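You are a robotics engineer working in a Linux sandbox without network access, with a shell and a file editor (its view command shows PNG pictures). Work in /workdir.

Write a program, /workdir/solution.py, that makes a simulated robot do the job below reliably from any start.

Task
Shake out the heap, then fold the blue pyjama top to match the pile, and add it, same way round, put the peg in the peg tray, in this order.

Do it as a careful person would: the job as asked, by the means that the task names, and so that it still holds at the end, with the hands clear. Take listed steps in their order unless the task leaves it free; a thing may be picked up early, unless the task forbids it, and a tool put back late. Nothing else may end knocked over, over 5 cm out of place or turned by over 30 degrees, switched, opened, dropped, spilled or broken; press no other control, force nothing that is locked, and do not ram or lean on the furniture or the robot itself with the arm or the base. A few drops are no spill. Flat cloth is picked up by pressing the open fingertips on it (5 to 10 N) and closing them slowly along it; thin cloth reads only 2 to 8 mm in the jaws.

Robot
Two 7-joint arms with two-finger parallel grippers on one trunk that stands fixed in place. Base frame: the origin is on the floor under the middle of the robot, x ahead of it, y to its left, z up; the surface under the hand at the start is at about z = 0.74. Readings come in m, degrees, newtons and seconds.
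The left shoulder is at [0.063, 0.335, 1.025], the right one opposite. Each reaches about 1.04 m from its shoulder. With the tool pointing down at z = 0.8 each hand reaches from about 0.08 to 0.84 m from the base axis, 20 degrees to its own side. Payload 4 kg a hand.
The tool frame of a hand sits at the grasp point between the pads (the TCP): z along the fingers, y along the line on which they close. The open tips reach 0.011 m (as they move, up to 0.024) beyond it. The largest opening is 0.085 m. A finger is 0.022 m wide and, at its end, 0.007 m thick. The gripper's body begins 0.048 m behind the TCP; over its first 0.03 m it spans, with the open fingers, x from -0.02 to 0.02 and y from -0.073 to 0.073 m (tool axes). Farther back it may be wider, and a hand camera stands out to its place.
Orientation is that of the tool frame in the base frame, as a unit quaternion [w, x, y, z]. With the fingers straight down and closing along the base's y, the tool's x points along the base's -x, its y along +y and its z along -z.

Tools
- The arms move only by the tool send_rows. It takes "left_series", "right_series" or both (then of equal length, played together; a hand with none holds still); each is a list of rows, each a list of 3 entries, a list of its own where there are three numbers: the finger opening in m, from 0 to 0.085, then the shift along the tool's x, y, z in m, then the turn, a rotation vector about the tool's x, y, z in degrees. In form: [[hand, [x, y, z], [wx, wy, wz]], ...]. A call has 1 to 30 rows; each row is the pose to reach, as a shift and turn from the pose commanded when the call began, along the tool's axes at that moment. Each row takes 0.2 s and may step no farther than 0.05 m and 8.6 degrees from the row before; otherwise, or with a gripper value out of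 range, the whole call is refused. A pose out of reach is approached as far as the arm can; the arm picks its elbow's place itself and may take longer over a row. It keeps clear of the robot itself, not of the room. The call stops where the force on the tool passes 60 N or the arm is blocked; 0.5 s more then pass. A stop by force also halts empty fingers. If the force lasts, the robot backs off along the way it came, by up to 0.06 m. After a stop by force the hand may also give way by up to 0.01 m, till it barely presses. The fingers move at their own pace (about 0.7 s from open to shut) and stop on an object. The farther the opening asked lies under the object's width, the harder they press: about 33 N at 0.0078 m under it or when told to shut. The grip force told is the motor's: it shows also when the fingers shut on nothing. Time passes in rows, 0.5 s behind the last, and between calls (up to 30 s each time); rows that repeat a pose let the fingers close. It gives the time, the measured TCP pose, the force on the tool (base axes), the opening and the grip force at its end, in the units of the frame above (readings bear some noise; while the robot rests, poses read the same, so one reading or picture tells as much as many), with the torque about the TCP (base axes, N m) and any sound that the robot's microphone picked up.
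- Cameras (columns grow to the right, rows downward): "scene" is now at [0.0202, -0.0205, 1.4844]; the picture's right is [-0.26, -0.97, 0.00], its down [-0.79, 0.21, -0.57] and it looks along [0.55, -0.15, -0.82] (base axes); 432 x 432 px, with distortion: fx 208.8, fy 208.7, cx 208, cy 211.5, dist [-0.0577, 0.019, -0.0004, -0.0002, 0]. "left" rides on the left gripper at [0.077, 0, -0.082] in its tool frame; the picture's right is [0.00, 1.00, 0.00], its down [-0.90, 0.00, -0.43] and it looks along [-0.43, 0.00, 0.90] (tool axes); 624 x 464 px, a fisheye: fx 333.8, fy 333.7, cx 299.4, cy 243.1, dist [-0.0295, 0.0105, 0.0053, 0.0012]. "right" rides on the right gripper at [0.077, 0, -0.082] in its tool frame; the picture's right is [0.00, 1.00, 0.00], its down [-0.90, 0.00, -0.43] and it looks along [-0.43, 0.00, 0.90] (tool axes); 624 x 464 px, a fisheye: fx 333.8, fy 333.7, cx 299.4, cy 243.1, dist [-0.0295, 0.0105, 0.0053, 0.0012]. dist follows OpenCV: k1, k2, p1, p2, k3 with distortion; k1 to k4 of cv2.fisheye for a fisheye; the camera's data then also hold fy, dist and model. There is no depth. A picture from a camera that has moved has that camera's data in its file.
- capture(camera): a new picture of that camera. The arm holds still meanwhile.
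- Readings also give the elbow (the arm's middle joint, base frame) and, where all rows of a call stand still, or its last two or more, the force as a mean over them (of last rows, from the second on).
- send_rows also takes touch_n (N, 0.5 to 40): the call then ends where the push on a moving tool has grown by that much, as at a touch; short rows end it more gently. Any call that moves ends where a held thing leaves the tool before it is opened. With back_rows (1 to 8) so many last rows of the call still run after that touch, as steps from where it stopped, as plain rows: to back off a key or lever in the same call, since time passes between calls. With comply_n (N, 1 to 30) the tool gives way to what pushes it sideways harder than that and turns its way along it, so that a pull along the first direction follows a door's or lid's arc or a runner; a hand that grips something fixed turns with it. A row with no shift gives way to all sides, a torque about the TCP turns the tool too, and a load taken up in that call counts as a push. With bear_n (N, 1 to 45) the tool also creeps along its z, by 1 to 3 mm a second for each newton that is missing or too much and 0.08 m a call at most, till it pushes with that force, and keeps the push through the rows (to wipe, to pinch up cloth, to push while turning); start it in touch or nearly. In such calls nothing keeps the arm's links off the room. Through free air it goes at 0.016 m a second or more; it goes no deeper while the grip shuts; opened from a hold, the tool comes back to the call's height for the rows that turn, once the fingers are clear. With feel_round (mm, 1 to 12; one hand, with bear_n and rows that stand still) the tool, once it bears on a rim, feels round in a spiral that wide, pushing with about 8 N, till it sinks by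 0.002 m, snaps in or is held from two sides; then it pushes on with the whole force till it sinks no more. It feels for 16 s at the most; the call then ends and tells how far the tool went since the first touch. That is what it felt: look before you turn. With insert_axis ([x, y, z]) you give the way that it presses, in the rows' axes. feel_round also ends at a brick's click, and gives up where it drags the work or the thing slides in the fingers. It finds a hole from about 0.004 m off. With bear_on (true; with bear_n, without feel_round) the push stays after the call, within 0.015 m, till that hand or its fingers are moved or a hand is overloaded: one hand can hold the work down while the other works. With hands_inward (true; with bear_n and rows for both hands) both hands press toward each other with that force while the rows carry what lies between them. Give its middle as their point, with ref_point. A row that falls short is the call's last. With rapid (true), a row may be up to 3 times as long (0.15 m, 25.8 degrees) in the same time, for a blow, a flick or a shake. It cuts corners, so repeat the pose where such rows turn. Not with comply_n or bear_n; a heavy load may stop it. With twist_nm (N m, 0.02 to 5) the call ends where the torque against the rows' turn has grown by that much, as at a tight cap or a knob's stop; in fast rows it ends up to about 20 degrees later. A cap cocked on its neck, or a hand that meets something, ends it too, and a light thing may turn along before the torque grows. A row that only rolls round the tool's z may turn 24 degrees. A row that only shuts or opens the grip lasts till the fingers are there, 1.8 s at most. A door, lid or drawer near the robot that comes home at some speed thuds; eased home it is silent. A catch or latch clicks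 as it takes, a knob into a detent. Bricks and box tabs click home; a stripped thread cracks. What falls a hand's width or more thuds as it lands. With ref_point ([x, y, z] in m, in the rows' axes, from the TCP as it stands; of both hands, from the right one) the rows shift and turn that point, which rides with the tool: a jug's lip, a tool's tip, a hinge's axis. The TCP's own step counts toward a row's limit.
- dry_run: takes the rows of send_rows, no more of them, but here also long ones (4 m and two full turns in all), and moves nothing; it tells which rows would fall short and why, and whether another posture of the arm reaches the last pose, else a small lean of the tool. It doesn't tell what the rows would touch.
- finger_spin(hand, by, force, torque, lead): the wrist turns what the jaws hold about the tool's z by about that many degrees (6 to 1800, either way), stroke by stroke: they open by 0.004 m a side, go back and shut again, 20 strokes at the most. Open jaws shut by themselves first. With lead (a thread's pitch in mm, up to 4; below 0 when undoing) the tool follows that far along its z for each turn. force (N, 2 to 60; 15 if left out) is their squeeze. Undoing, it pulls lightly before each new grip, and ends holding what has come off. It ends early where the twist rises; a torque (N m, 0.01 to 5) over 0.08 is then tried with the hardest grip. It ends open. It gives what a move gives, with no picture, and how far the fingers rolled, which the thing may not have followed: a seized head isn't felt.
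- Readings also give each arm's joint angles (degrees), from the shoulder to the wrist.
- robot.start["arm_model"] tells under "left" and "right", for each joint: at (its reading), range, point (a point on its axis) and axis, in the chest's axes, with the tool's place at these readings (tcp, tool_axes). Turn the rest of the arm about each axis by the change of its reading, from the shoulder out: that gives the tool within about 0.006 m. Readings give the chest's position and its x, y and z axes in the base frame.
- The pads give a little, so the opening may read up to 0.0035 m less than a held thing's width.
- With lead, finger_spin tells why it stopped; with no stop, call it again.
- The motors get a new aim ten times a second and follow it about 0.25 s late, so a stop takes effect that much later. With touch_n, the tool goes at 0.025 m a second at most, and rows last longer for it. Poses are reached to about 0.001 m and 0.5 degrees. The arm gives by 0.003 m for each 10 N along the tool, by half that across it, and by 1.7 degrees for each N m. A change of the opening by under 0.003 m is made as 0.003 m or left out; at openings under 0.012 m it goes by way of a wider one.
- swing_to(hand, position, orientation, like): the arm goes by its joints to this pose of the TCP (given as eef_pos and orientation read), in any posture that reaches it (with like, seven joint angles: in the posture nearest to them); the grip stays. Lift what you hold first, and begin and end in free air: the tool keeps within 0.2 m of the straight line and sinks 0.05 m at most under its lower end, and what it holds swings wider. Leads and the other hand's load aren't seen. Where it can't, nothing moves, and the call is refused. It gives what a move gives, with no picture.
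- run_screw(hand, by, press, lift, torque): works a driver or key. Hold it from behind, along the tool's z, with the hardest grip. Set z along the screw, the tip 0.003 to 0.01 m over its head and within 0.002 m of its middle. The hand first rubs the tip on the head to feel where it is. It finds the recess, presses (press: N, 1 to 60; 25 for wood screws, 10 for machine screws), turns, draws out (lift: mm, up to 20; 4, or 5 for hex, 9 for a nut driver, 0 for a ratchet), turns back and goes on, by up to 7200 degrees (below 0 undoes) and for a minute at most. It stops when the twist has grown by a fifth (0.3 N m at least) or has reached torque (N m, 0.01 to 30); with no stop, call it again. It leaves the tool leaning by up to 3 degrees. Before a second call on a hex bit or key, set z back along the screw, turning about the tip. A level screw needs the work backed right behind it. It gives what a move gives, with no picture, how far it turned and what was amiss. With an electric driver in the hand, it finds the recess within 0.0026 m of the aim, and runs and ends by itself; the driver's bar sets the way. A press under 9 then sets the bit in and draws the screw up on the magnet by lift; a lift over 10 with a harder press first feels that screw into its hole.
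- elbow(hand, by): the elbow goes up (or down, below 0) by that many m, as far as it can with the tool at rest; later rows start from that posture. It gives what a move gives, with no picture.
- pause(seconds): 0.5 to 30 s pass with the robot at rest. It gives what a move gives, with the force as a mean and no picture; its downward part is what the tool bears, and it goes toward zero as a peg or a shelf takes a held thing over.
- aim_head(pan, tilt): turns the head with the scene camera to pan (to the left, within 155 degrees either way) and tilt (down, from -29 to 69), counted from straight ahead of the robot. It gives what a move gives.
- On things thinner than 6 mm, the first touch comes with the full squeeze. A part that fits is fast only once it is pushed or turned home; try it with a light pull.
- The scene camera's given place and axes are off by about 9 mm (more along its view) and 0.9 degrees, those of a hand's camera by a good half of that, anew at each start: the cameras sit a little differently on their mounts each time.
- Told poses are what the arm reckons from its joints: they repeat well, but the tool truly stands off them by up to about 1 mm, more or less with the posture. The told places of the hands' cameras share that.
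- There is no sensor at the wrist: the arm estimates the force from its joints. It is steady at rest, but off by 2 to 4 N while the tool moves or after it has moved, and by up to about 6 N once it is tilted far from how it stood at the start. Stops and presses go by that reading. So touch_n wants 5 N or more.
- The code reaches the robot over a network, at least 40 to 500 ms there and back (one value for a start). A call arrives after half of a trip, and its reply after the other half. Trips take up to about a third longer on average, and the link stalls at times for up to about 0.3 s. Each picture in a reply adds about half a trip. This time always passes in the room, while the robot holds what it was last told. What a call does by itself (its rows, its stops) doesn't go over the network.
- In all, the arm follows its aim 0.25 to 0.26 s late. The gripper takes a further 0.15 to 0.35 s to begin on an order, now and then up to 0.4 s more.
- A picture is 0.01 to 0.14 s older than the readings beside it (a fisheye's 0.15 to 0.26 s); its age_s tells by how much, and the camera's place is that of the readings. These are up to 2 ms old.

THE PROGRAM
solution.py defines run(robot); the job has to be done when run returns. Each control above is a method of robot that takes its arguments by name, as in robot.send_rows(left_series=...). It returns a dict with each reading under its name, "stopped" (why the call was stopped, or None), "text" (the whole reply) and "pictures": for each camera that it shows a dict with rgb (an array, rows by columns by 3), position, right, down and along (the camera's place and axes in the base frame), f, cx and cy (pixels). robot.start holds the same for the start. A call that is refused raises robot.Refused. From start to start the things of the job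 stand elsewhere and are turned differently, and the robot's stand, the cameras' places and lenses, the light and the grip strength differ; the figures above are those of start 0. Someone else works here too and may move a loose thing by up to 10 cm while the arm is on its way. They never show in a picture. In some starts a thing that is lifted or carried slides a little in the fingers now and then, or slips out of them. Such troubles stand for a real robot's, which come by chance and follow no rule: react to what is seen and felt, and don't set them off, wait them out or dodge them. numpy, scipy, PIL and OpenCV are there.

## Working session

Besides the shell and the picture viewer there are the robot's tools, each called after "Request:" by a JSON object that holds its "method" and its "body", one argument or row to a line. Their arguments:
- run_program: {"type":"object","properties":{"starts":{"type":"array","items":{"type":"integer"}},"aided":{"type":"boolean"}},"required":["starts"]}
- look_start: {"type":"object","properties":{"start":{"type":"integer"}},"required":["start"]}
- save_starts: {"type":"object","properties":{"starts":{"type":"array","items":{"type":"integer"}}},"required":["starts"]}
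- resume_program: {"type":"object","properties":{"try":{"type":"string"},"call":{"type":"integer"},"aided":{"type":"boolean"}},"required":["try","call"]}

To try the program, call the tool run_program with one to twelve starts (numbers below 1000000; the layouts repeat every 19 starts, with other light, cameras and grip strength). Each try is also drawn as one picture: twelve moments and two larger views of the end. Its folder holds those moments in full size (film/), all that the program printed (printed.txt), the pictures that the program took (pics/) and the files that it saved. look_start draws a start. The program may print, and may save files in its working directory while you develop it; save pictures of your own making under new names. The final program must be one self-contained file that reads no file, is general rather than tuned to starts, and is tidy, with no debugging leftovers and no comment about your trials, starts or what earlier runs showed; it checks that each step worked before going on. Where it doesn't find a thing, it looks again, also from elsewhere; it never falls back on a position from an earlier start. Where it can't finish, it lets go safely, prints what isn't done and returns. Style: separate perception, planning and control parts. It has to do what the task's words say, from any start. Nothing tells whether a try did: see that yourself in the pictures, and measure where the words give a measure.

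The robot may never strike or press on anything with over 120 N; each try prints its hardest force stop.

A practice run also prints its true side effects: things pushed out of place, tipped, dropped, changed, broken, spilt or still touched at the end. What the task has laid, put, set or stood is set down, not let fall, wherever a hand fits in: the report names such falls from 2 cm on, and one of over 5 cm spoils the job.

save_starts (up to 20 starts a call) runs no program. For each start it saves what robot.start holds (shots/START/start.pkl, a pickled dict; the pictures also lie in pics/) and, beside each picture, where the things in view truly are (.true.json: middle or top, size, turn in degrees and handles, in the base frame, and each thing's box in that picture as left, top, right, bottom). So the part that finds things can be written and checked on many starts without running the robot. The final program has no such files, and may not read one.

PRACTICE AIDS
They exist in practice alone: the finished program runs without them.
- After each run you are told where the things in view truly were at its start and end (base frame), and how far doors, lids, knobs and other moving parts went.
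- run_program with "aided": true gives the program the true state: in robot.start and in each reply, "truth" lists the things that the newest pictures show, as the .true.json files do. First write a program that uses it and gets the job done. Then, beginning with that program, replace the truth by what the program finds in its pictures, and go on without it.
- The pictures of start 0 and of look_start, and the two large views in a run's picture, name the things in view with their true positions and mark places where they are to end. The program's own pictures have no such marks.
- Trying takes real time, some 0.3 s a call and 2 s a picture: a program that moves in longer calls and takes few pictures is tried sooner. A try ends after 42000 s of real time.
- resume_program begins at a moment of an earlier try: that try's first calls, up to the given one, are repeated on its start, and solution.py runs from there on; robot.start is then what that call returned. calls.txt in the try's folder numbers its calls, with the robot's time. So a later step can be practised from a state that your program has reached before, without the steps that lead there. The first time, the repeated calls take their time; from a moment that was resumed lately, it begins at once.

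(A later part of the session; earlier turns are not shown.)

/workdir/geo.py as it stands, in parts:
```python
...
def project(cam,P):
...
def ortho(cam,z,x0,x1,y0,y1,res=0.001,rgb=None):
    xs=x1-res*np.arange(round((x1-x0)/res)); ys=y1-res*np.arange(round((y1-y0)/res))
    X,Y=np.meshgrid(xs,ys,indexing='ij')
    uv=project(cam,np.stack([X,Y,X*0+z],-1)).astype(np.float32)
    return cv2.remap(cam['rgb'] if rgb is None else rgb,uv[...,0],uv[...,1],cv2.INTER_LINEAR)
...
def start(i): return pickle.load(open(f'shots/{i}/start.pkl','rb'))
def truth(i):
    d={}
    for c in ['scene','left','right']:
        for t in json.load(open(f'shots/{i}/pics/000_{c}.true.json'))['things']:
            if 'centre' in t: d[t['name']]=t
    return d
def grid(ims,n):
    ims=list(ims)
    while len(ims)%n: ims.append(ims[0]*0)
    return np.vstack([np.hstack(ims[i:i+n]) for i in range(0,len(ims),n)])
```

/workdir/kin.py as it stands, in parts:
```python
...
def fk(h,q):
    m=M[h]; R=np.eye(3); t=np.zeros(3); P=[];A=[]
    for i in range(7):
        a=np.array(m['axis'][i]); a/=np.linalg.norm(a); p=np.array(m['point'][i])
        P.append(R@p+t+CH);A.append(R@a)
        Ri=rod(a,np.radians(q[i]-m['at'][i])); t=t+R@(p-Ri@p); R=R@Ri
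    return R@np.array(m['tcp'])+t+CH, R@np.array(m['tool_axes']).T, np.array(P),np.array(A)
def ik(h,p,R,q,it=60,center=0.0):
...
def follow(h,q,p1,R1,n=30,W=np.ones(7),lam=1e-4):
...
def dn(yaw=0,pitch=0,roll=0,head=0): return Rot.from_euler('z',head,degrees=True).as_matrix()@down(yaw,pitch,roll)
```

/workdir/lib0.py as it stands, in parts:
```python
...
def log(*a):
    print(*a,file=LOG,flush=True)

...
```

```bash
cd /workdir; python3 -c "
from geo import *
ims=[]
for i in range(19):
    s=start(i)
    im=ortho(s['pictures']['scene'],0.74,0.05,1.0,-0.8,0.8,0.004).copy()
    for y in np.arange(-0.8,0.8,0.2): cv2.line(im,(round((0.8-y)/0.004),0),(round((0.8-y)/0.004),300),(255,0,0) if abs(y)<.01 else (90,90,90),1)
    for x in np.arange(0.2,1,0.2): cv2.line(im,(0,round((1-x)/0.004)),(400,round((1-x)/0.004)),(90,90,90),1)
    cv2.putText(im,str(i),(5,20),0,0.7,(255,0,0),2)
    ims.append(im)
cv2.imwrite('view/a.png',grid(ims,4)[...,::-1])
"
```

```text
(no output)
```

View /workdir/view/a.png

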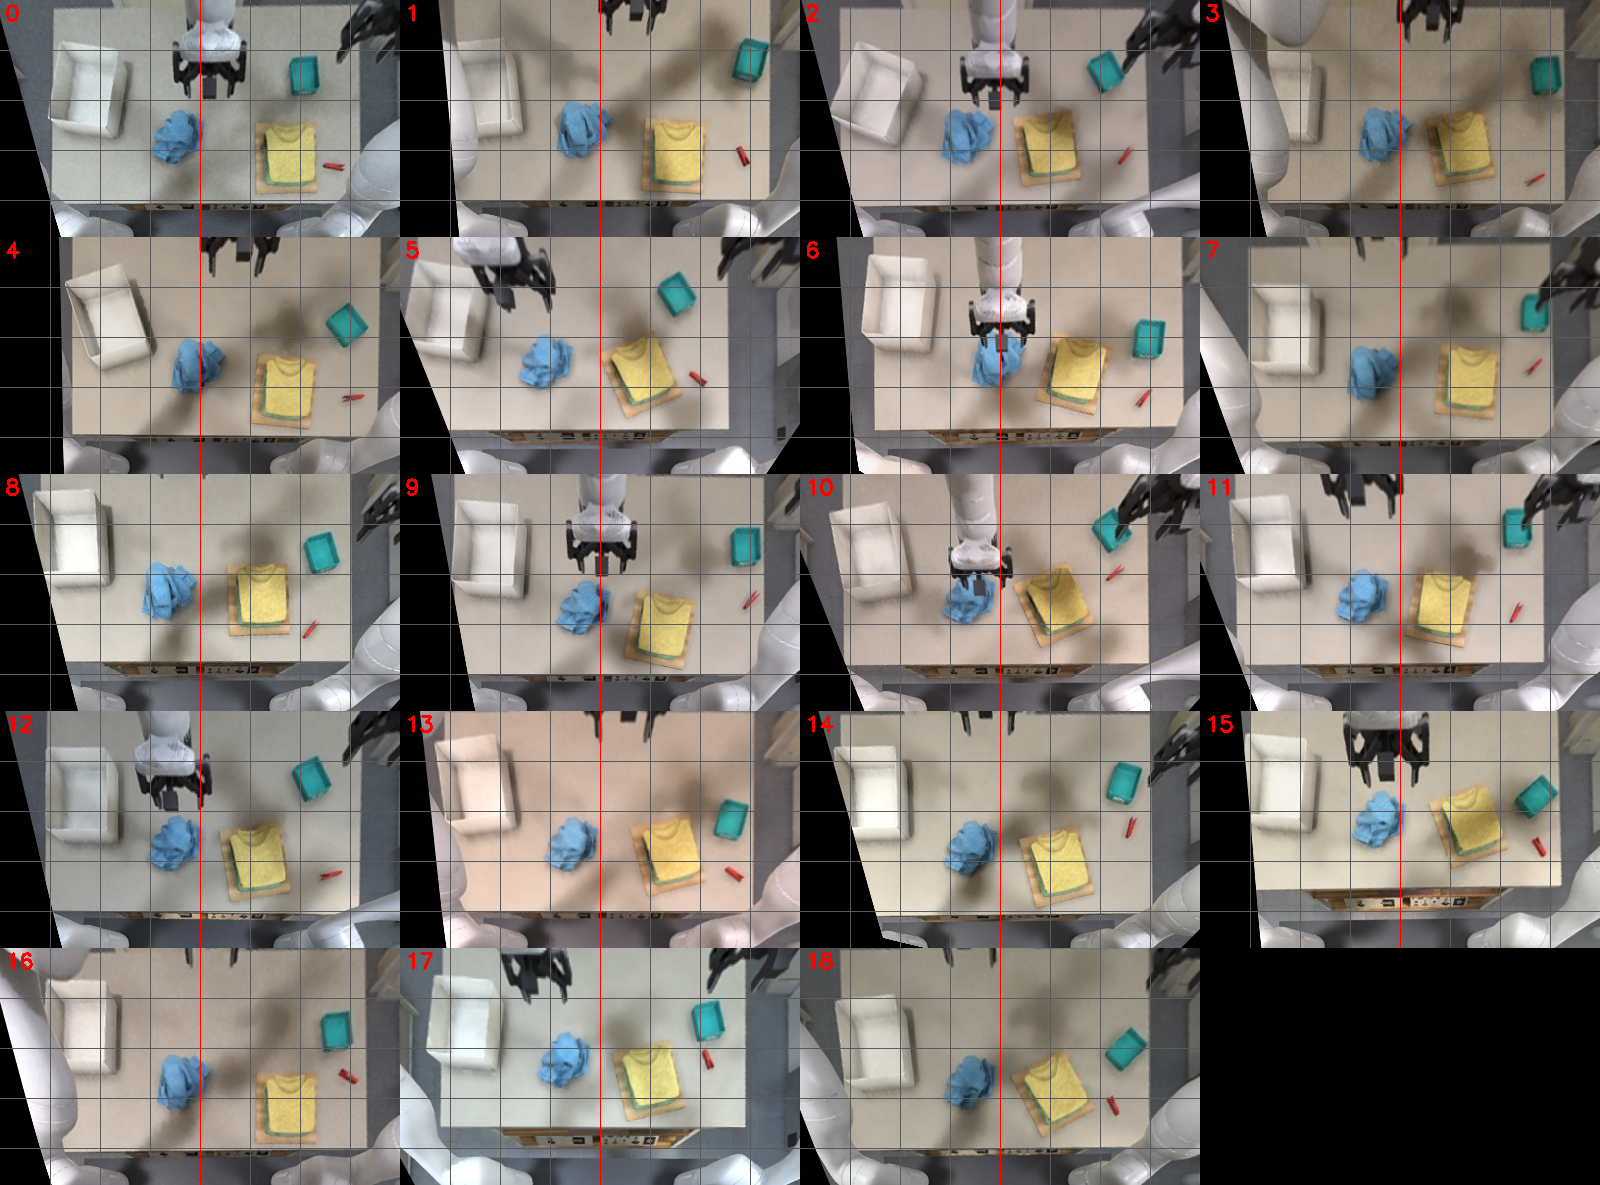

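```bash
cd /workdir; python3 -c "
from kin import *
np.set_printoptions(precision=0,suppress=True,linewidth=200)
def seq(h,q,steps):
    print(h)
    for p,R in steps:
        q,tr=follow(h,q,p,R,15); print('  ',p,q,'max',np.abs(tr).max(0), 'err %.3f'%np.linalg.norm(fk(h,q)[0]-p))
qL,e=ik('left',np.array([0.45,0.25,1.05]),dn(180),[10,20,0,85,0,75,0]); print(qL,e)
qR,e=ik('right',np.array([0.45,-0.25,1.05]),dn(180),[10,20,0,85,0,75,0]); print(qR,e)
for yl,yr in [(180,180),(90,-90)]:
  seq('left',qL,[([0.4,0.17,0.9],dn(yl)),([0.4,0.17,0.77],dn(yl)),([0.65,0.12,1.38],dn(yl,50,0,-20)),([0.7,0.3,1.2],dn(yl,30)),([0.8,0.3,1.1],dn(yl,35)),([0.3,0.3,0.77],dn(yl,0)),([0.3,0.25,1.15],dn(yl,0)),([0.7,0.25,0.77],dn(yl,10))])
  seq('right',qR,[([0.55,-0.2,1.0],dn(yr,55,0,45)),([0.65,0.12,0.93],dn(yr,60,0,45)),([0.7,-0.1,1.2],dn(yr,30,0,20)),([0.8,-0.1,1.1],dn(yr,35,0,20)),([0.3,-0.1,0.77],dn(yr,0)),([0.3,-0.05,1.15],dn(yr,0)),([0.7,-0.05,0.77],dn(yr,10))])
"
```

```text
[ 12.  13.   1.  91.  -0.  76. -11.] 3.5493893372623007e-06
[ 12.  13.   1.  91.  -0.  76. -11.] 3.551142243332666e-06
left
   [0.4, 0.17, 0.9] [ 23.  20.  -2. 112.   1.  48. -26.] max [ 23.  20.   2. 112.   1.  74.  26.] err 0.000
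   [0.4, 0.17, 0.77] [ 24.  36.  -1. 120.   2.  24. -27.] max [ 24.  36.   2. 120.   2.  46.  27.] err 0.000
   [0.65, 0.12, 1.38] [18. 15. -2. 46.  0. 68.  0.] max [ 24.  30.   2. 119.   6.  68.  26.] err 0.000
   [0.7, 0.3, 1.2] [ 6. 25.  5. 54. -1. 71. -2.] max [17. 25.  5. 54.  1. 71.  2.] err 0.000
   [0.8, 0.3, 1.1] [ 5. 36.  5. 56. -2. 53. -1.] max [ 6. 36.  5. 56.  2. 70.  2.] err 0.000
   [0.3, 0.3, 0.77] [  7.  29.   1. 144.  -3.   7.  -3.] max [  8.  33.   5. 144.   3.  50.   4.] err 0.000
   [0.3, 0.25, 1.15] [ 18.  -8.   0.  95.   0.  93. -18.] max [ 18.  24.   4. 143.   3.  93.  18.] err 0.000
   [0.7, 0.25, 0.77] [10. 55.  4. 73. -3. 42. -6.] max [ 18.  55.   4. 101.   3.  88.  17.] err 0.000
right
   [0.55, -0.2, 1.0] [-20.  18. -14. 125. -92.  37. 133.] max [ 20.  18.  14. 125.  92.  71. 133.] err 0.000
   [0.65, 0.12, 0.93] [  30.   43.   -4.   99. -157.   23.  167.] max [ 30.  43.  17. 125. 157.  35. 167.] err 0.000
   [0.7, -0.1, 1.2] [   9.   34.  -30.   41. -159.  -77.  172.] max [ 28.  40.  32.  99. 159.  77. 172.] err 0.000
   [0.8, -0.1, 1.1] [   7.   45.  -28.   44. -156.  -60.  173.] max [  8.  45.  30.  44. 159.  76. 173.] err 0.000
   [0.3, -0.1, 0.77] [  33.   34.  -15.  127. -156.  -21.  112.] max [ 33.  41.  28. 127. 157.  56. 169.] err 0.000
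   [0.3, -0.05, 1.15] [  24.   10.  -31.   78. -175.  -93.  125.] max [ 30.  31.  31. 126. 175.  93. 126.] err 0.000
   [0.7, -0.05, 0.77] [  18.   64.  -18.   55. -155.  -55.  141.] max [ 23.  64.  31.  84. 174.  89. 141.] err 0.000
left
   [0.4, 0.17, 0.9] [ 12.  21. -17. 112.   8.  48.  57.] max [ 12.  21.  17. 112.   8.  74.  57.] err 0.000
   [0.4, 0.17, 0.77] [ 17.  37. -11. 120.  15.  25.  50.] max [ 17.  37.  17. 120.  15.  47.  56.] err 0.000
   [0.65, 0.12, 1.38] [  8.  17. -20.  46.   9.  68.  86.] max [ 16.  31.  20. 118.  15.  68.  86.] err 0.000
   [0.7, 0.3, 1.2] [ -3.  26. -12.  53.   9.  72.  83.] max [ 7. 26. 19. 54.  9. 72. 86.] err 0.000
   [0.8, 0.3, 1.1] [ -2.  37. -11.  55.  11.  54.  81.] max [ 3. 37. 12. 56. 11. 70. 83.] err 0.000
   [0.3, 0.3, 0.77] [  4.  29.  -4. 144.  16.   7.  67.] max [  5.  34.  12. 144.  16.  51.  81.] err 0.000
   [0.3, 0.25, 1.15] [ -6.  -8. -19.  94.  -3.  93.  77.] max [  7.  24.  19. 143.  14.  93.  79.] err 0.000
   [0.7, 0.25, 0.77] [  1.  56. -13.  73.  17.  43.  71.] max [  6.  56.  21. 100.  17.  88.  76.] err 0.000
right
   [0.55, -0.2, 1.0] [-33.  20. -30. 125. -91.  31. 223.] max [ 33.  20.  32. 128.  96.  71. 223.] err 0.000
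   [0.65, 0.12, 0.93] [  27.   43.   -9.   99. -162.   22.  264.] max [ 30.  43.  31. 125. 162.  28. 264.] err 0.000
   [0.7, -0.1, 1.2] [  11.   34.  -22.   41. -164.  -77.  264.] max [ 26.  40.  25.  99. 165.  77. 264.] err 0.000
   [0.8, -0.1, 1.1] [   9.   44.  -21.   44. -163.  -59.  266.] max [ 11.  44.  22.  44. 164.  75. 266.] err 0.000
   [0.3, -0.1, 0.77] [  36.   34.  -10.  128. -163.  -20.  210.] max [ 36.  40.  21. 128. 163.  56. 262.] err 0.000
   [0.3, -0.05, 1.15] [  31.    9.  -22.   79. -177.  -93.  217.] max [ 35.  30.  22. 126. 177.  93. 218.] err 0.000
   [0.7, -0.05, 0.77] [  21.   63.  -11.   55. -163.  -54.  235.] max [ 30.  63.  21.  84. 176.  89. 235.] err 0.000
```

```bash
cd /workdir; python3 -c "
from geo import *
np.set_printoptions(precision=2,suppress=True,linewidth=200)
for i in range(19):
  s=start(i); T=truth(i)
  for c in ['scene','left','right']:
    cam=s['pictures'][c]; rgb=cam['rgb'].astype(float); out=[]
    def col(p,r=2):
        u,v=project(cam,p).round().astype(int)
        if r<u<rgb.shape[1]-r and r<v<rgb.shape[0]-r: return np.median(rgb[v-r:v+r+1,u-r:u+r+1].reshape(-1,3),0)
        return np.ones(3)*np.nan
    h=np.array(T['blue pyjama top']['centre'])
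    tab=np.nanmedian([col([h[0]+a,h[1]+b,0.74]) for a,b in [(-.18,0),(-.15,.15),(-.15,-.1),(0.2,-0.2),(0.2,-0.35),(0.3,-0.35)]],0)
    for n in ['blue pyjama top','peg tray','folded yellow pyjama top','peg']:
        v=col(np.array(T[n]['centre']),1)/tab if n in T else np.ones(3)*np.nan
        out.append(np.log(v[[0,2]]/v[1]))
    if c!='scene' or i<6: print(i,c,tab.round(),*out)
"
```

```text
0 scene [135. 134. 126.] [-0.48  0.32] [-1.18  0.1 ] [ 0.04 -0.4 ] [1.02 0.07]
0 left [166. 152. 134.] [-0.48  0.33] [-1.2  0.1] [-0.06 -0.35] [nan nan]
0 right [159. 149. 138.] [-0.44  0.25] [-1.1   0.07] [ 0.03 -0.44] [0.74 0.1 ]
1 scene [160. 151. 136.] [-0.48  0.3 ] [-1.17  0.07] [ 0.04 -0.42] [0.36 0.01]
1 left [148. 143. 124.] [-0.46  0.35] [-1.23  0.11] [ 0.04 -0.36] [nan nan]
1 right [129. 117.  99.] [nan nan] [-1.13  0.13] [ 0.01 -0.33] [0.5  0.13]
2 scene [165. 152. 144.] [-0.57  0.37] [nan nan] [ 0.06 -0.47] [0.07 0.02]
2 left [161. 152. 143.] [-0.44  0.3 ] [nan nan] [ 0.05 -0.45] [nan nan]
2 right [146. 135. 128.] [-0.48  0.28] [nan nan] [ 0.06 -0.47] [0.98 0.07]
3 scene [140. 127. 112.] [-0.5   0.31] [-1.3   0.03] [ 0.04 -0.5 ] [0.74 0.01]
3 left [162. 142. 122.] [-0.47  0.3 ] [-1.24  0.07] [ 0.06 -0.47] [nan nan]
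3 right [155. 139. 124.] [nan nan] [-1.13  0.07] [ 0.05 -0.46] [0.66 0.11]
4 scene [160. 148. 134.] [-0.48  0.3 ] [-1.24  0.09] [ 0.03 -0.41] [0.03 0.03]
4 left [186. 171. 157.] [-0.55  0.37] [-1.19  0.09] [ 0.01 -0.39] [nan nan]
4 right [149. 137. 124.] [-0.46  0.33] [-1.14  0.1 ] [ 0.03 -0.4 ] [0.07 0.11]
5 scene [178. 166. 156.] [-0.46  0.3 ] [nan nan] [ 0.05 -0.45] [0.53 0.02]
5 left [184. 170. 157.] [-0.48  0.31] [nan nan] [ 0.05 -0.42] [nan nan]
5 right [165. 152. 146.] [-0.44  0.26] [nan nan] [ 0.05 -0.45] [0.88 0.12]
6 left [148. 133. 114.] [-0.48  0.35] [-1.17  0.15] [ 0.02 -0.4 ] [nan nan]
6 right [126. 112.  98.] [nan nan] [-1.15  0.13] [-0.   -0.36] [0.13 0.13]
7 left [98. 88. 78.] [-0.51  0.38] [-1.32  0.15] [ 0.   -0.35] [nan nan]
7 right [116. 111. 100.] [nan nan] [-1.2   0.12] [ 0.03 -0.4 ] [0.42 0.04]
8 left [151. 149. 148.] [-0.51  0.26] [-1.28  0.05] [ 0.04 -0.47] [ 0.04 -0.01]
8 right [145. 142. 136.] [-0.55  0.35] [-1.2   0.09] [ 0.04 -0.41] [0.46 0.1 ]
9 left [169. 147. 126.] [-0.5   0.32] [-1.26  0.07] [ 0.01 -0.39] [nan nan]
9 right [168. 145. 125.] [nan nan] [-1.14  0.11] [ 0.01 -0.39] [0.68 0.06]
10 left [146. 132. 122.] [-0.49  0.31] [nan nan] [ 0.11 -0.57] [0.9  0.05]
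10 right [178. 167. 154.] [-0.48  0.28] [nan nan] [ 0.17 -0.62] [ 0.01 -0.  ]
11 left [136. 124. 114.] [-0.49  0.33] [-1.21  0.08] [ 0.04 -0.41] [ 1.08 -0.  ]
11 right [134. 119. 107.] [nan nan] [-1.13  0.11] [ 0.02 -0.4 ] [0.6  0.14]
12 left [175. 175. 170.] [-0.49  0.3 ] [nan nan] [ 0.05 -0.41] [nan nan]
12 right [146. 144. 138.] [-0.46  0.25] [nan nan] [ 0.06 -0.43] [ 0.32 -0.02]
13 left [176. 172. 168.] [-0.45  0.29] [-1.16  0.09] [ 0.04 -0.46] [1.06 0.07]
13 right [144. 127. 107.] [-0.49  0.36] [-1.12  0.15] [ 0.03 -0.38] [0.61 0.17]
14 left [136. 120.  96.] [-0.51  0.36] [-1.23  0.16] [-0.03 -0.36] [nan nan]
14 right [150. 132. 107.] [-0.46  0.34] [-1.14  0.12] [-0.05 -0.37] [0.48 0.08]
15 left [200. 194. 178.] [-0.44  0.25] [-1.26  0.06] [ 0.08 -0.52] [ 1.13 -0.02]
15 right [45. 44. 43.] [nan nan] [-1.08  0.  ] [ 0.11 -0.59] [0.35 0.03]
16 left [169. 153. 137.] [-0.43  0.34] [-1.2  0.1] [ 0.02 -0.38] [nan nan]
16 right [129. 117. 103.] [-0.55  0.4 ] [-1.16  0.14] [-0.   -0.37] [1.01 0.11]
17 left [162. 158. 145.] [-0.45  0.3 ] [nan nan] [ 0.07 -0.41] [nan nan]
17 right [148. 144. 133.] [-0.47  0.28] [-1.2   0.09] [ 0.06 -0.46] [0.98 0.05]
18 left [115. 105.  92.] [-0.52  0.36] [nan nan] [ 0.03 -0.38] [nan nan]
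18 right [127. 117. 102.] [-0.48  0.32] [-1.24  0.11] [ 0.03 -0.39] [0.64 0.14]
```

```bash
cd /workdir; mkdir -p src; cat > src/dev0.py <<'E'
import time, json
import cv2
import numpy as np
from scipy import ndimage, optimize
from scipy.spatial.transform import Rotation as Rot
HANDS = ('left', 'right')
TABLE_Z = 0.74
LOG=open('log.txt','w')
def log(*a): print(*a,file=LOG,flush=True)
np.set_printoptions(precision=3,suppress=True,linewidth=200)
UP=np.array([0,0,1.0])

def project(cam, points):
    d = np.asarray(points, float) - np.asarray(cam['position'])
    x, y, z = (d @ np.asarray(cam[k]) for k in ('right', 'down', 'along'))
    k = cam['dist']
    if cam['model'] == 'fisheye':
        r = np.hypot(x, y) + 1e-12
        t = np.arctan2(r, z)
        g = t * (1 + k[0] * t**2 + k[1] * t**4 + k[2] * t**6 + k[3] * t**8) / r
        u, v = x * g, y * g
    else:
        a, b = x / np.maximum(z, 1e-3), y / np.maximum(z, 1e-3)
        r2 = a * a + b * b
        g = 1 + k[0] * r2 + k[1] * r2**2 + k[4] * r2**3
        u = a * g + 2 * k[2] * a * b + k[3] * (r2 + 2 * a * a)
        v = b * g + k[2] * (r2 + 2 * b * b) + 2 * k[3] * a * b
    return np.stack([cam['f'] * u + cam['cx'], cam['fy'] * v + cam['cy']], -1)

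class TopView:
    X1,Y1,RES=1.05,0.7,0.002
    SHAPE=(475,750)
    def __init__(s,cam,z=TABLE_Z+0.003):
        r,c=np.indices(s.SHAPE)
        uv=project(cam,np.stack([s.X1-r*s.RES,s.Y1-c*s.RES,np.full(s.SHAPE,z)],-1)).astype(np.float32)
        s.rgb=cv2.remap(cam['rgb'],uv[...,0],uv[...,1],cv2.INTER_LINEAR)
        f=cv2.GaussianBlur(s.rgb.astype(np.float32),(0,0),0.8)+4
        a,b=np.log(f[...,0]/f[...,1]),np.log(f[...,2]/f[...,1])
        neutral=(f[...,1]>70)&(np.abs(a-0.07)<0.17)&(np.abs(b+0.1)<0.2)
        neutral[:100]=False; neutral[390:]=False; neutral[:,:130]=False; neutral[:,600:]=False
        s.a,s.b=a-np.median(a[neutral]),b-np.median(b[neutral]); s.light=f[...,1]/np.median(f[...,1][neutral])
    def world(s,px): 
        px=np.asarray(px,float); return np.stack([s.X1-px[...,1]*s.RES,s.Y1-px[...,0]*s.RES],-1)
    def px(s,xy):
        xy=np.asarray(xy,float); return np.stack([(s.Y1-xy[...,1])/s.RES,(s.X1-xy[...,0])/s.RES],-1)
    def blue(s):
        m=((s.b-s.a>0.42)&(s.b>-0.28*s.a)&(s.light>0.1)).astype(np.uint8)
        m=cv2.morphologyEx(m,cv2.MORPH_OPEN,np.ones((3,3),np.uint8))
        cs,_=cv2.findContours(m,cv2.RETR_EXTERNAL,cv2.CHAIN_APPROX_NONE)
        c=max(cs,key=cv2.contourArea)
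        m[:]=0; cv2.drawContours(m,[c],-1,1,-1)
        return m,s.world(c[:,0])

def resample(outline,step=0.002):
    p=np.vstack([outline,outline[:1]]); t=np.r_[0,np.cumsum(np.linalg.norm(np.diff(p,axis=0),axis=1))]
    u=np.arange(0,t[-1],step); return np.stack([np.interp(u,t,p[:,k]) for k in (0,1)],1)

def tips(outline,arm=0.03,widest=125):
    p=resample(ndimage.gaussian_filter1d(outline,1.0,axis=0,mode='wrap')); k=round(arm/0.002)
    a=np.roll(p,k,0)-p; b=np.roll(p,-k,0)-p
    a/=np.linalg.norm(a,axis=1)[:,None]; b/=np.linalg.norm(b,axis=1)[:,None]
    sign=np.sign(np.sum(p[:,0]*np.roll(p[:,1],-1)-p[:,1]*np.roll(p[:,0],-1)))
    ang=np.degrees(np.arctan2(sign*(b[:,0]*a[:,1]-b[:,1]*a[:,0]),(a*b).sum(1)))%360
    ang=ndimage.gaussian_filter1d(ang,1,mode='wrap')
    idx=np.flatnonzero((ang==ndimage.minimum_filter1d(ang,k+1,mode='wrap'))&(ang<widest))
    return [dict(p=p[i],angle=ang[i],inward=(a[i]+b[i])/np.linalg.norm(a[i]+b[i])) for i in idx]

def down(yaw=0.0, pitch=0.0, roll=0.0, head=0.0):
    return Rot.from_euler('z', head, degrees=True)*Rot.from_euler('y', -pitch, degrees=True)*Rot.from_euler('x', roll, degrees=True)*Rot.from_euler('z', yaw, degrees=True) * Rot.from_matrix(np.diag([-1.0, 1.0, -1.0]))

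SHOULDER={'left':np.array([0.06,0.335]),'right':np.array([0.06,-0.335])}
def easy(h,p,yaw):
    """Fingers down, leant away from the shoulder as far as the height and distance need."""
    d=np.asarray(p[:2])-SHOULDER[h]; r=np.linalg.norm(d); az=np.degrees(np.arctan2(d[1],d[0]))
    for lean in range(0,70,2):
        w=np.hypot(r-0.31*np.sin(np.radians(lean)),p[2]+0.31*np.cos(np.radians(lean))-1.025)
        if w<0.675: break
    return down(yaw-az,lean,0,az)

def brief(r):
    out=['t=%.1f'%r['time_s']]
    for h in HANDS:
        out.append('%s p%s f%s w%.4f q%s'%(h[0].upper(),r[h+'_eef_pos'],r[h+'_contact_force'],r[h+'_gripper_width'],np.round(r[h+'_joint angles']).astype(int).tolist()))
    out+=[l for l in r['text'].split('\n') if not l.startswith(('time_s','left_','right_','chest','head pan')) and 'allow a turn' not in l]
    if r['stopped']: out.append('STOPPED '+str(r['stopped']))
    return ' | '.join(out).replace(', ',',')

class Arms:
    def __init__(s, robot):
        s.robot = robot; s.last = robot.start; s.calls=0; s.truth=robot.start.get('truth'); s.n=0
        s.grip = {h: (0.0 if robot.start[h+'_grip_force']>10 else min(0.085, robot.start[h+'_gripper_width'])) for h in HANDS}
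        s.aim={h:s.measured(h) for h in HANDS}
    def measured(s, h):
        w,x,y,z = s.last[h+'_orientation']
        return np.array(s.last[h+'_eef_pos']), Rot.from_quat([x,y,z,w])
    def pose(s,h): return s.aim[h]
    def call(s,name,**kw):
        t=time.time(); r=getattr(s.robot,name)(**kw); s.calls+=1
        if name!='capture':
            s.last=r; log('#%d %s %.0fs'%(s.calls,name if name!='send_rows' else len(kw.get('left_series',kw.get('right_series'))),time.time()-t),brief(r))
        return r
    def swing(s,h,p,R,like):
        x,y,z,w=R.as_quat(); s.call('swing_to',hand=h,position=list(map(float,p)),orientation=[w,x,y,z],like=like); s.aim[h]=s.measured(h)
    def path(s, ways, step=0.045, turn=8.0, hold=0, **kw):
        cur={h:s.pose(h)+(s.grip[h],) for w in ways for h in w if h in HANDS}
        rows={h:[] for h in cur}
        for w in ways:
            n=w.get('n',1); seg={}
            for h in cur:
                p0,R0,g0=cur[h]; p,R,g=w.get(h,(None,None,None))
                p = p0 if p is None else np.array(p,float); g=g0 if g is None else g
                R = R0 if R is None else R if isinstance(R,Rot) else easy(h,p,R)
                n = max(n, int(np.ceil(np.linalg.norm(p-p0)/w.get('step',step))), int(np.ceil(np.degrees((R0.inv()*R).magnitude())/turn)))
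                seg[h]=(p0,R0,p,R,g); cur[h]=(p,R,g)
            for h,(p0,R0,p,R,g) in seg.items():
                rv = (R0.inv()*R).as_rotvec()
                rows[h]+=[(p0+(p-p0)*t, R0*Rot.from_rotvec(rv*t), g) for t in np.arange(1,n+1)/n]
        for h in rows: rows[h]+=[rows[h][-1]]*hold
        return s.play(rows, **kw)
    def move(s, **kw):
        goals = {h: kw.pop(h) for h in ('left','right','n') if h in kw}
        return s.path([goals], **kw)
    def play(s, rows, **kw):
        n = len(next(iter(rows.values())))
        for i in range(0,n,30):
            args = {}
            for h,r in rows.items():
                p0,R0 = s.pose(h)
                args[h+'_series'] = [[float(g), R0.inv().apply(p-p0).tolist(), (R0.inv()*R).as_rotvec(degrees=True).tolist()] for p,R,g in r[i:i+30]]
                s.grip[h] = r[i:i+30][-1][2]
            s.call('send_rows',**args, **kw)
            for h,r in rows.items():
                want=r[i:i+30][-1][:2]; got=s.measured(h)
                off=np.linalg.norm(want[0]-got[0]); offr=np.degrees((want[1].inv()*got[1]).magnitude())
                if 'bear_n' in kw or s.last['stopped'] or off>0.003 or offr>1:
                    s.aim[h]=got
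                    if 'bear_n' not in kw: log('   off',h,round(off,4),round(offr,1))
                else: s.aim[h]=want
            if s.last['stopped']: break
        return s.last
    def cap(s, cam):
        r=s.call('capture',camera=cam); s.truth=r.get('truth') or []
        s.top=([x for x in s.truth if 'blue' in x['name']]+[None])[0]
        log('#%d cap'%s.calls,cam,json.dumps(s.top))
        return r['pictures'][cam]
    def view(s,cam,name):
        v=TopView(s.cap(cam)); im=v.rgb.copy()
        if s.top:
            for p,c in zip(s.top['own_corners']+[s.top['neck']],[(255,0,0),(255,0,0),(0,200,0),(0,200,0),(255,0,255)]): cv2.circle(im,tuple(v.px(p[:2]).round().astype(int).tolist()),3,c,1)
        s.n+=1; cv2.imwrite('v%02d_%s.png'%(s.n,name),im[...,::-1]); return v

def closing_yaw(h,direction):
    """Yaw in the hand's easy range at which the jaws close along direction."""
    y=np.degrees(np.arctan2(direction[1],direction[0]))-90
    mid=160 if h=='left' else 200
    return mid+(y-mid+90)%180-90

def pinch(A,spots,opening=0.035,force=7,z=TABLE_Z,slow=True):
    A.path([{h:([p[0],p[1],z+0.12],down(yaw),opening) for h,(p,yaw) in spots.items()},
            {h:([p[0],p[1],z+0.029],down(yaw),opening) for h,(p,yaw) in spots.items()}])
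    gs=[opening]*3+([opening/2,0.0] if slow else [0.0])
    A.play({h:[A.pose(h)+(g,) for g in gs] for h in spots},bear_n=force)

def shake(A,hands,n=2,d=(0,0,-0.1)):
    A.play({h:[(A.pose(h)[0]+np.array(d)*k,A.pose(h)[1],0.0) for k in (1,1,0,0)*n] for h in hands},rapid=True)

def stretch(A,most,force=5):
    l,r=A.pose('left')[0],A.pose('right')[0]; d=np.linalg.norm(l-r); u=(l-r)/d
    A.move(left=(l+u*(most-d)/2,None,None),right=(r-u*(most-d)/2,None,None),touch_n=force,step=0.005)
    d=np.linalg.norm(A.pose('left')[0]-A.pose('right')[0]); log('stretched',round(d,3)); return d

def look(A,yc,name):
    A.path([{h:(A.pose(h)[0]+UP*0.08,None,None) for h in HANDS if A.pose(h)[0][2]<0.9} or dict(left=(None,None,None)),
        dict(left=([0.46,yc-0.02,1.22],down(90,20),0.085),right=([0.42,-0.4,1.1],down(200),0.085))])
    return A.view('left',name)
E
cat src/dev0.py > solution.py; cat >> solution.py <<'E'
def two(yc,x,z,d,yl=180,yr=180,lean=None):
    return dict(left=([x,yc+d/2,z],yl,None),right=([x,yc-d/2,z],yr,None))

def run(robot):
    A = Arms(robot)
    t = [x for x in robot.start['truth'] if 'blue' in x['name']][0]
    c = np.array(t['centre']); yc=c[1]; x0=c[0]-0.26
    var=int(robot.start['left_eef_pos'][2]*1e4)%2
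    A.swing('right',[0.42,-0.4,1.1],down(200),[0,15,0,90,0,75,-20])
    A.swing('left',[0.46,yc-0.02,1.22],down(90,20),[20,5,0,75,0,85,70])
    v=A.view('left','heap'); m,o=v.blue(); T=tips(o); cen=o.mean(0)
    log(T)
    k=np.array(t['own_corners'][2]); sg=np.sign(k[1]-c[1])
    p=k[:2]+sg*np.array([-0.012,-0.02])
    pinch(A,{'left':(p,closing_yaw('left',[0.8,0.6]))},slow=var)
    A.path([dict(left=([p[0],p[1],0.9],None,None)),dict(left=([0.6,yc,1.33],180,None))])
    shake(A,['left'])
    A.path([dict(left=([x0+0.58,yc,1.22],180,None)),dict(left=([x0+0.4,yc,1.0],180,None)),dict(left=([x0+0.07,yc,0.78],180,None))])
    A.move(left=(None,None,0.04))
    v=look(A,yc,'line'); m,o=v.blue(); T=tips(o); log(T)
    P=[]
    for i in (2,3):
        k=np.array(A.top['own_corners'][i][:2]); mm=cv2.erode(m,np.ones((9,9),np.uint8)); pts=v.world(np.argwhere(mm)[:,::-1])
        q=pts[np.linalg.norm(pts-k,axis=1)<0.035].mean(0); P.append(q)
    pinch(A,{'right':(P[0],closing_yaw('right',[0,1])),'left':(P[1],closing_yaw('left',[0,1]))},slow=var)
    d=np.linalg.norm(P[0]-P[1])*0.9; xm=(P[0][0]+P[1][0])/2
    ways=[dict(left=([xm+d/2,P[1][1],1.0],180,None),right=([xm-d/2,P[0][1],1.0],180,None))]
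    for a in (30,60,90):
        u=np.array([np.cos(np.radians(a)),np.sin(np.radians(a)),0])*d/2; mid=np.array([xm+0.1*a/90,yc,1.1+0.1*a/90])
        ways.append(dict(left=(mid+u,180+a*0.6,None),right=(mid-u,180+a*0.6,None)))
    A.path(ways)
    A.call('aim_head',pan=10,tilt=40)
    d=stretch(A,0.5)-0.01
    A.cap('scene')
    shake(A,HANDS)
    A.cap('scene')
    A.path([two(yc,x0+0.52,1.13,d,234,234),two(yc,x0+0.35,0.98,d,234,234),two(yc,x0+0.07,0.775,d,234,234)])
    A.move(left=(None,None,0.04),right=(None,None,0.04))
    v=look(A,yc,'flat')
E
```

```text
(no output)
```

Request:
{"method": "run_program", "body": {
  "starts": [0,1,5,7,13,17],
  "aided": true
}}

```text
start 0: the program ran to its end; ended at 78 s after 23 calls; force stops 0; side effects: none; picture: runs/006_start0/film.png
truly, at the start (base frame, m): blue pyjama top middle [0.447, 0.101, 0.772], its own corners (two of the hem, then the upper outer ends) [[0.526, 0.105, 0.741], [0.454, 0.097, 0.741], [0.398, 0.199, 0.741], [0.502, 0.024, 0.741]], the middle of its top edge [0.363, 0.123, 0.745], 20% lying open; peg middle [0.334, -0.508, 0.748], turned -99.0 degrees; peg tray top [0.687, -0.39, 0.744], turned -86.0 degrees; folded yellow pyjama top middle [0.373, -0.324, 0.779], turned -88.0 degrees; folded green pyjama top middle [0.371, -0.321, 0.758], turned -91.0 degrees; linen board middle [0.37, -0.321, 0.744], turned -89.0 degrees; peg tray middle [0.687, -0.39, 0.755], turned -86.0 degrees
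truly, at the end (base frame, m): blue pyjama top middle [0.342, 0.101, 0.747], its own corners (two of the hem, then the upper outer ends) [[0.522, 0.248, 0.744], [0.54, -0.055, 0.745], [0.246, -0.132, 0.743], [0.264, 0.322, 0.742]], the middle of its top edge [0.33, 0.088, 0.741], 70% lying open; peg middle [0.334, -0.508, 0.748], turned -99.0 degrees; peg tray top [0.687, -0.39, 0.744], turned -86.0 degrees; folded yellow pyjama top middle [0.373, -0.324, 0.779], turned -88.0 degrees; folded green pyjama top middle [0.371, -0.321, 0.758], turned -91.0 degrees; linen board middle [0.37, -0.321, 0.744], turned -89.0 degrees; peg tray middle [0.687, -0.39, 0.755], turned -86.0 degrees

start 1: the program ran to its end; ended at 67 s after 23 calls; force stops 0; side effects: none; picture: runs/006_start1/film.png
truly, at the start (base frame, m): blue pyjama top middle [0.453, 0.069, 0.772], its own corners (two of the hem, then the upper outer ends) [[0.374, 0.065, 0.741], [0.446, 0.073, 0.741], [0.502, -0.029, 0.741], [0.398, 0.146, 0.741]], the middle of its top edge [0.537, 0.046, 0.745], 20% lying open; peg middle [0.357, -0.557, 0.748], turned -153.0 degrees; peg tray top [0.716, -0.579, 0.744], turned -104.0 degrees; folded yellow pyjama top middle [0.362, -0.292, 0.779], turned -92.0 degrees; folded green pyjama top middle [0.36, -0.291, 0.758], turned -95.0 degrees; peg tray middle [0.716, -0.579, 0.755], turned -104.0 degrees; linen board middle [0.359, -0.289, 0.744], turned -93.0 degrees
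truly, at the end (base frame, m): blue pyjama top middle [0.283, 0.094, 0.754], its own corners (two of the hem, then the upper outer ends) [[0.332, 0.309, 0.744], [0.356, 0.162, 0.749], [0.275, -0.116, 0.763], [0.276, 0.247, 0.765]], the middle of its top edge [0.369, 0.026, 0.742], 36% lying open; peg middle [0.357, -0.557, 0.748], turned -153.0 degrees; peg tray top [0.716, -0.579, 0.744], turned -104.0 degrees; folded yellow pyjama top middle [0.362, -0.292, 0.779], turned -92.0 degrees; folded green pyjama top middle [0.36, -0.291, 0.758], turned -95.0 degrees; linen board middle [0.359, -0.289, 0.744], turned -93.0 degrees

start 5: the program ran to its end; ended at 64 s after 23 calls; force stops 0; side effects: none; picture: runs/006_start5/film.png
truly, at the start (base frame, m): blue pyjama top middle [0.497, 0.201, 0.772], its own corners (two of the hem, then the upper outer ends) [[0.576, 0.205, 0.741], [0.504, 0.197, 0.741], [0.448, 0.299, 0.741], [0.552, 0.124, 0.741]], the middle of its top edge [0.413, 0.223, 0.745], 20% lying open; peg middle [0.437, -0.392, 0.748], turned -129.0 degrees; peg tray top [0.762, -0.307, 0.744], turned -58.0 degrees; folded yellow pyjama top middle [0.46, -0.167, 0.779], turned -66.0 degrees; folded green pyjama top middle [0.457, -0.166, 0.758], turned -68.0 degrees; linen board middle [0.457, -0.165, 0.744], turned -67.0 degrees
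truly, at the end (base frame, m): blue pyjama top middle [0.387, 0.196, 0.746], its own corners (two of the hem, then the upper outer ends) [[0.595, 0.334, 0.742], [0.573, 0.02, 0.746], [0.309, -0.034, 0.749], [0.297, 0.45, 0.743]], the middle of its top edge [0.378, 0.209, 0.742], 73% lying open; peg middle [0.437, -0.392, 0.748], turned -129.0 degrees; peg tray top [0.762, -0.307, 0.744], turned -58.0 degrees; folded yellow pyjama top middle [0.46, -0.167, 0.779], turned -66.0 degrees; folded green pyjama top middle [0.457, -0.166, 0.758], turned -68.0 degrees; linen board middle [0.457, -0.165, 0.744], turned -67.0 degrees

start 7: the program ran to its end; ended at 76 s after 23 calls; force stops 0; side effects: none; picture: runs/006_start7/film.png
truly, at the start (base frame, m): blue pyjama top middle [0.453, 0.119, 0.772], its own corners (two of the hem, then the upper outer ends) [[0.374, 0.115, 0.741], [0.446, 0.123, 0.741], [0.502, 0.021, 0.741], [0.398, 0.196, 0.741]], the middle of its top edge [0.537, 0.096, 0.745], 20% lying open; peg middle [0.478, -0.537, 0.748], turned 135.0 degrees; peg tray top [0.688, -0.54, 0.744], turned -92.0 degrees; folded yellow pyjama top middle [0.424, -0.273, 0.779], turned -95.0 degrees; folded green pyjama top middle [0.423, -0.274, 0.758], turned -98.0 degrees; linen board middle [0.422, -0.27, 0.744], turned -97.0 degrees; peg tray middle [0.688, -0.54, 0.755], turned -92.0 degrees
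truly, at the end (base frame, m): blue pyjama top middle [0.338, 0.08, 0.747], its own corners (two of the hem, then the upper outer ends) [[0.541, 0.215, 0.753], [0.512, -0.106, 0.742], [0.265, -0.096, 0.763], [0.291, 0.328, 0.752]], the middle of its top edge [0.344, 0.084, 0.742], 69% lying open; peg middle [0.478, -0.537, 0.748], turned 135.0 degrees; peg tray top [0.688, -0.54, 0.744], turned -92.0 degrees; folded yellow pyjama top middle [0.424, -0.273, 0.779], turned -95.0 degrees; folded green pyjama top middle [0.423, -0.274, 0.758], turned -98.0 degrees; linen board middle [0.422, -0.27, 0.744], turned -97.0 degrees

start 13: the program ran to its end; ended at 81 s after 23 calls; force stops 0; side effects: none; picture: runs/006_start13/film.png
truly, at the start (base frame, m): blue pyjama top middle [0.447, 0.101, 0.772], its own corners (two of the hem, then the upper outer ends) [[0.526, 0.105, 0.741], [0.454, 0.097, 0.741], [0.398, 0.199, 0.741], [0.502, 0.024, 0.741]], the middle of its top edge [0.363, 0.123, 0.745], 20% lying open; peg middle [0.338, -0.537, 0.748], turned -126.0 degrees; peg tray top [0.544, -0.518, 0.744], turned -105.0 degrees; peg tray middle [0.544, -0.518, 0.755], turned -105.0 degrees; folded yellow pyjama top middle [0.418, -0.278, 0.779], turned -74.0 degrees; folded green pyjama top middle [0.417, -0.27, 0.758], turned -77.0 degrees; linen board middle [0.415, -0.276, 0.744], turned -75.0 degrees
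truly, at the end (base frame, m): blue pyjama top middle [0.345, 0.081, 0.747], its own corners (two of the hem, then the upper outer ends) [[0.541, 0.236, 0.742], [0.541, -0.074, 0.747], [0.246, -0.143, 0.743], [0.259, 0.322, 0.748]], the middle of its top edge [0.332, 0.088, 0.742], 70% lying open; peg middle [0.338, -0.537, 0.748], turned -126.0 degrees; peg tray top [0.544, -0.518, 0.744], turned -105.0 degrees; folded yellow pyjama top middle [0.418, -0.278, 0.779], turned -74.0 degrees; folded green pyjama top middle [0.417, -0.27, 0.758], turned -77.0 degrees; linen board middle [0.415, -0.276, 0.744], turned -75.0 degrees; peg tray middle [0.544, -0.518, 0.755], turned -105.0 degrees

start 17: the program ran to its end; ended at 72 s after 23 calls; force stops 0; side effects: none; picture: runs/006_start17/film.png
truly, at the start (base frame, m): blue pyjama top middle [0.547, 0.151, 0.772], its own corners (two of the hem, then the upper outer ends) [[0.626, 0.155, 0.741], [0.554, 0.147, 0.741], [0.498, 0.249, 0.741], [0.602, 0.074, 0.741]], the middle of its top edge [0.463, 0.173, 0.745], 20% lying open; peg middle [0.557, -0.414, 0.748], turned -157.0 degrees; peg tray top [0.702, -0.41, 0.744], turned -78.0 degrees; folded yellow pyjama top middle [0.478, -0.181, 0.779], turned -76.0 degrees; folded green pyjama top middle [0.477, -0.172, 0.758], turned -78.0 degrees; linen board middle [0.475, -0.179, 0.744], turned -77.0 degrees; peg tray middle [0.702, -0.41, 0.755], turned -78.0 degrees
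truly, at the end (base frame, m): blue pyjama top middle [0.424, 0.173, 0.748], its own corners (two of the hem, then the upper outer ends) [[0.599, 0.344, 0.742], [0.61, 0.04, 0.742], [0.359, -0.069, 0.748], [0.359, 0.39, 0.741]], the middle of its top edge [0.438, 0.166, 0.742], 65% lying open; peg middle [0.557, -0.414, 0.748], turned -157.0 degrees; peg tray top [0.702, -0.41, 0.744], turned -78.0 degrees; folded yellow pyjama top middle [0.478, -0.181, 0.779], turned -76.0 degrees; folded green pyjama top middle [0.477, -0.172, 0.758], turned -78.0 degrees; linen board middle [0.475, -0.179, 0.744], turned -77.0 degrees
```

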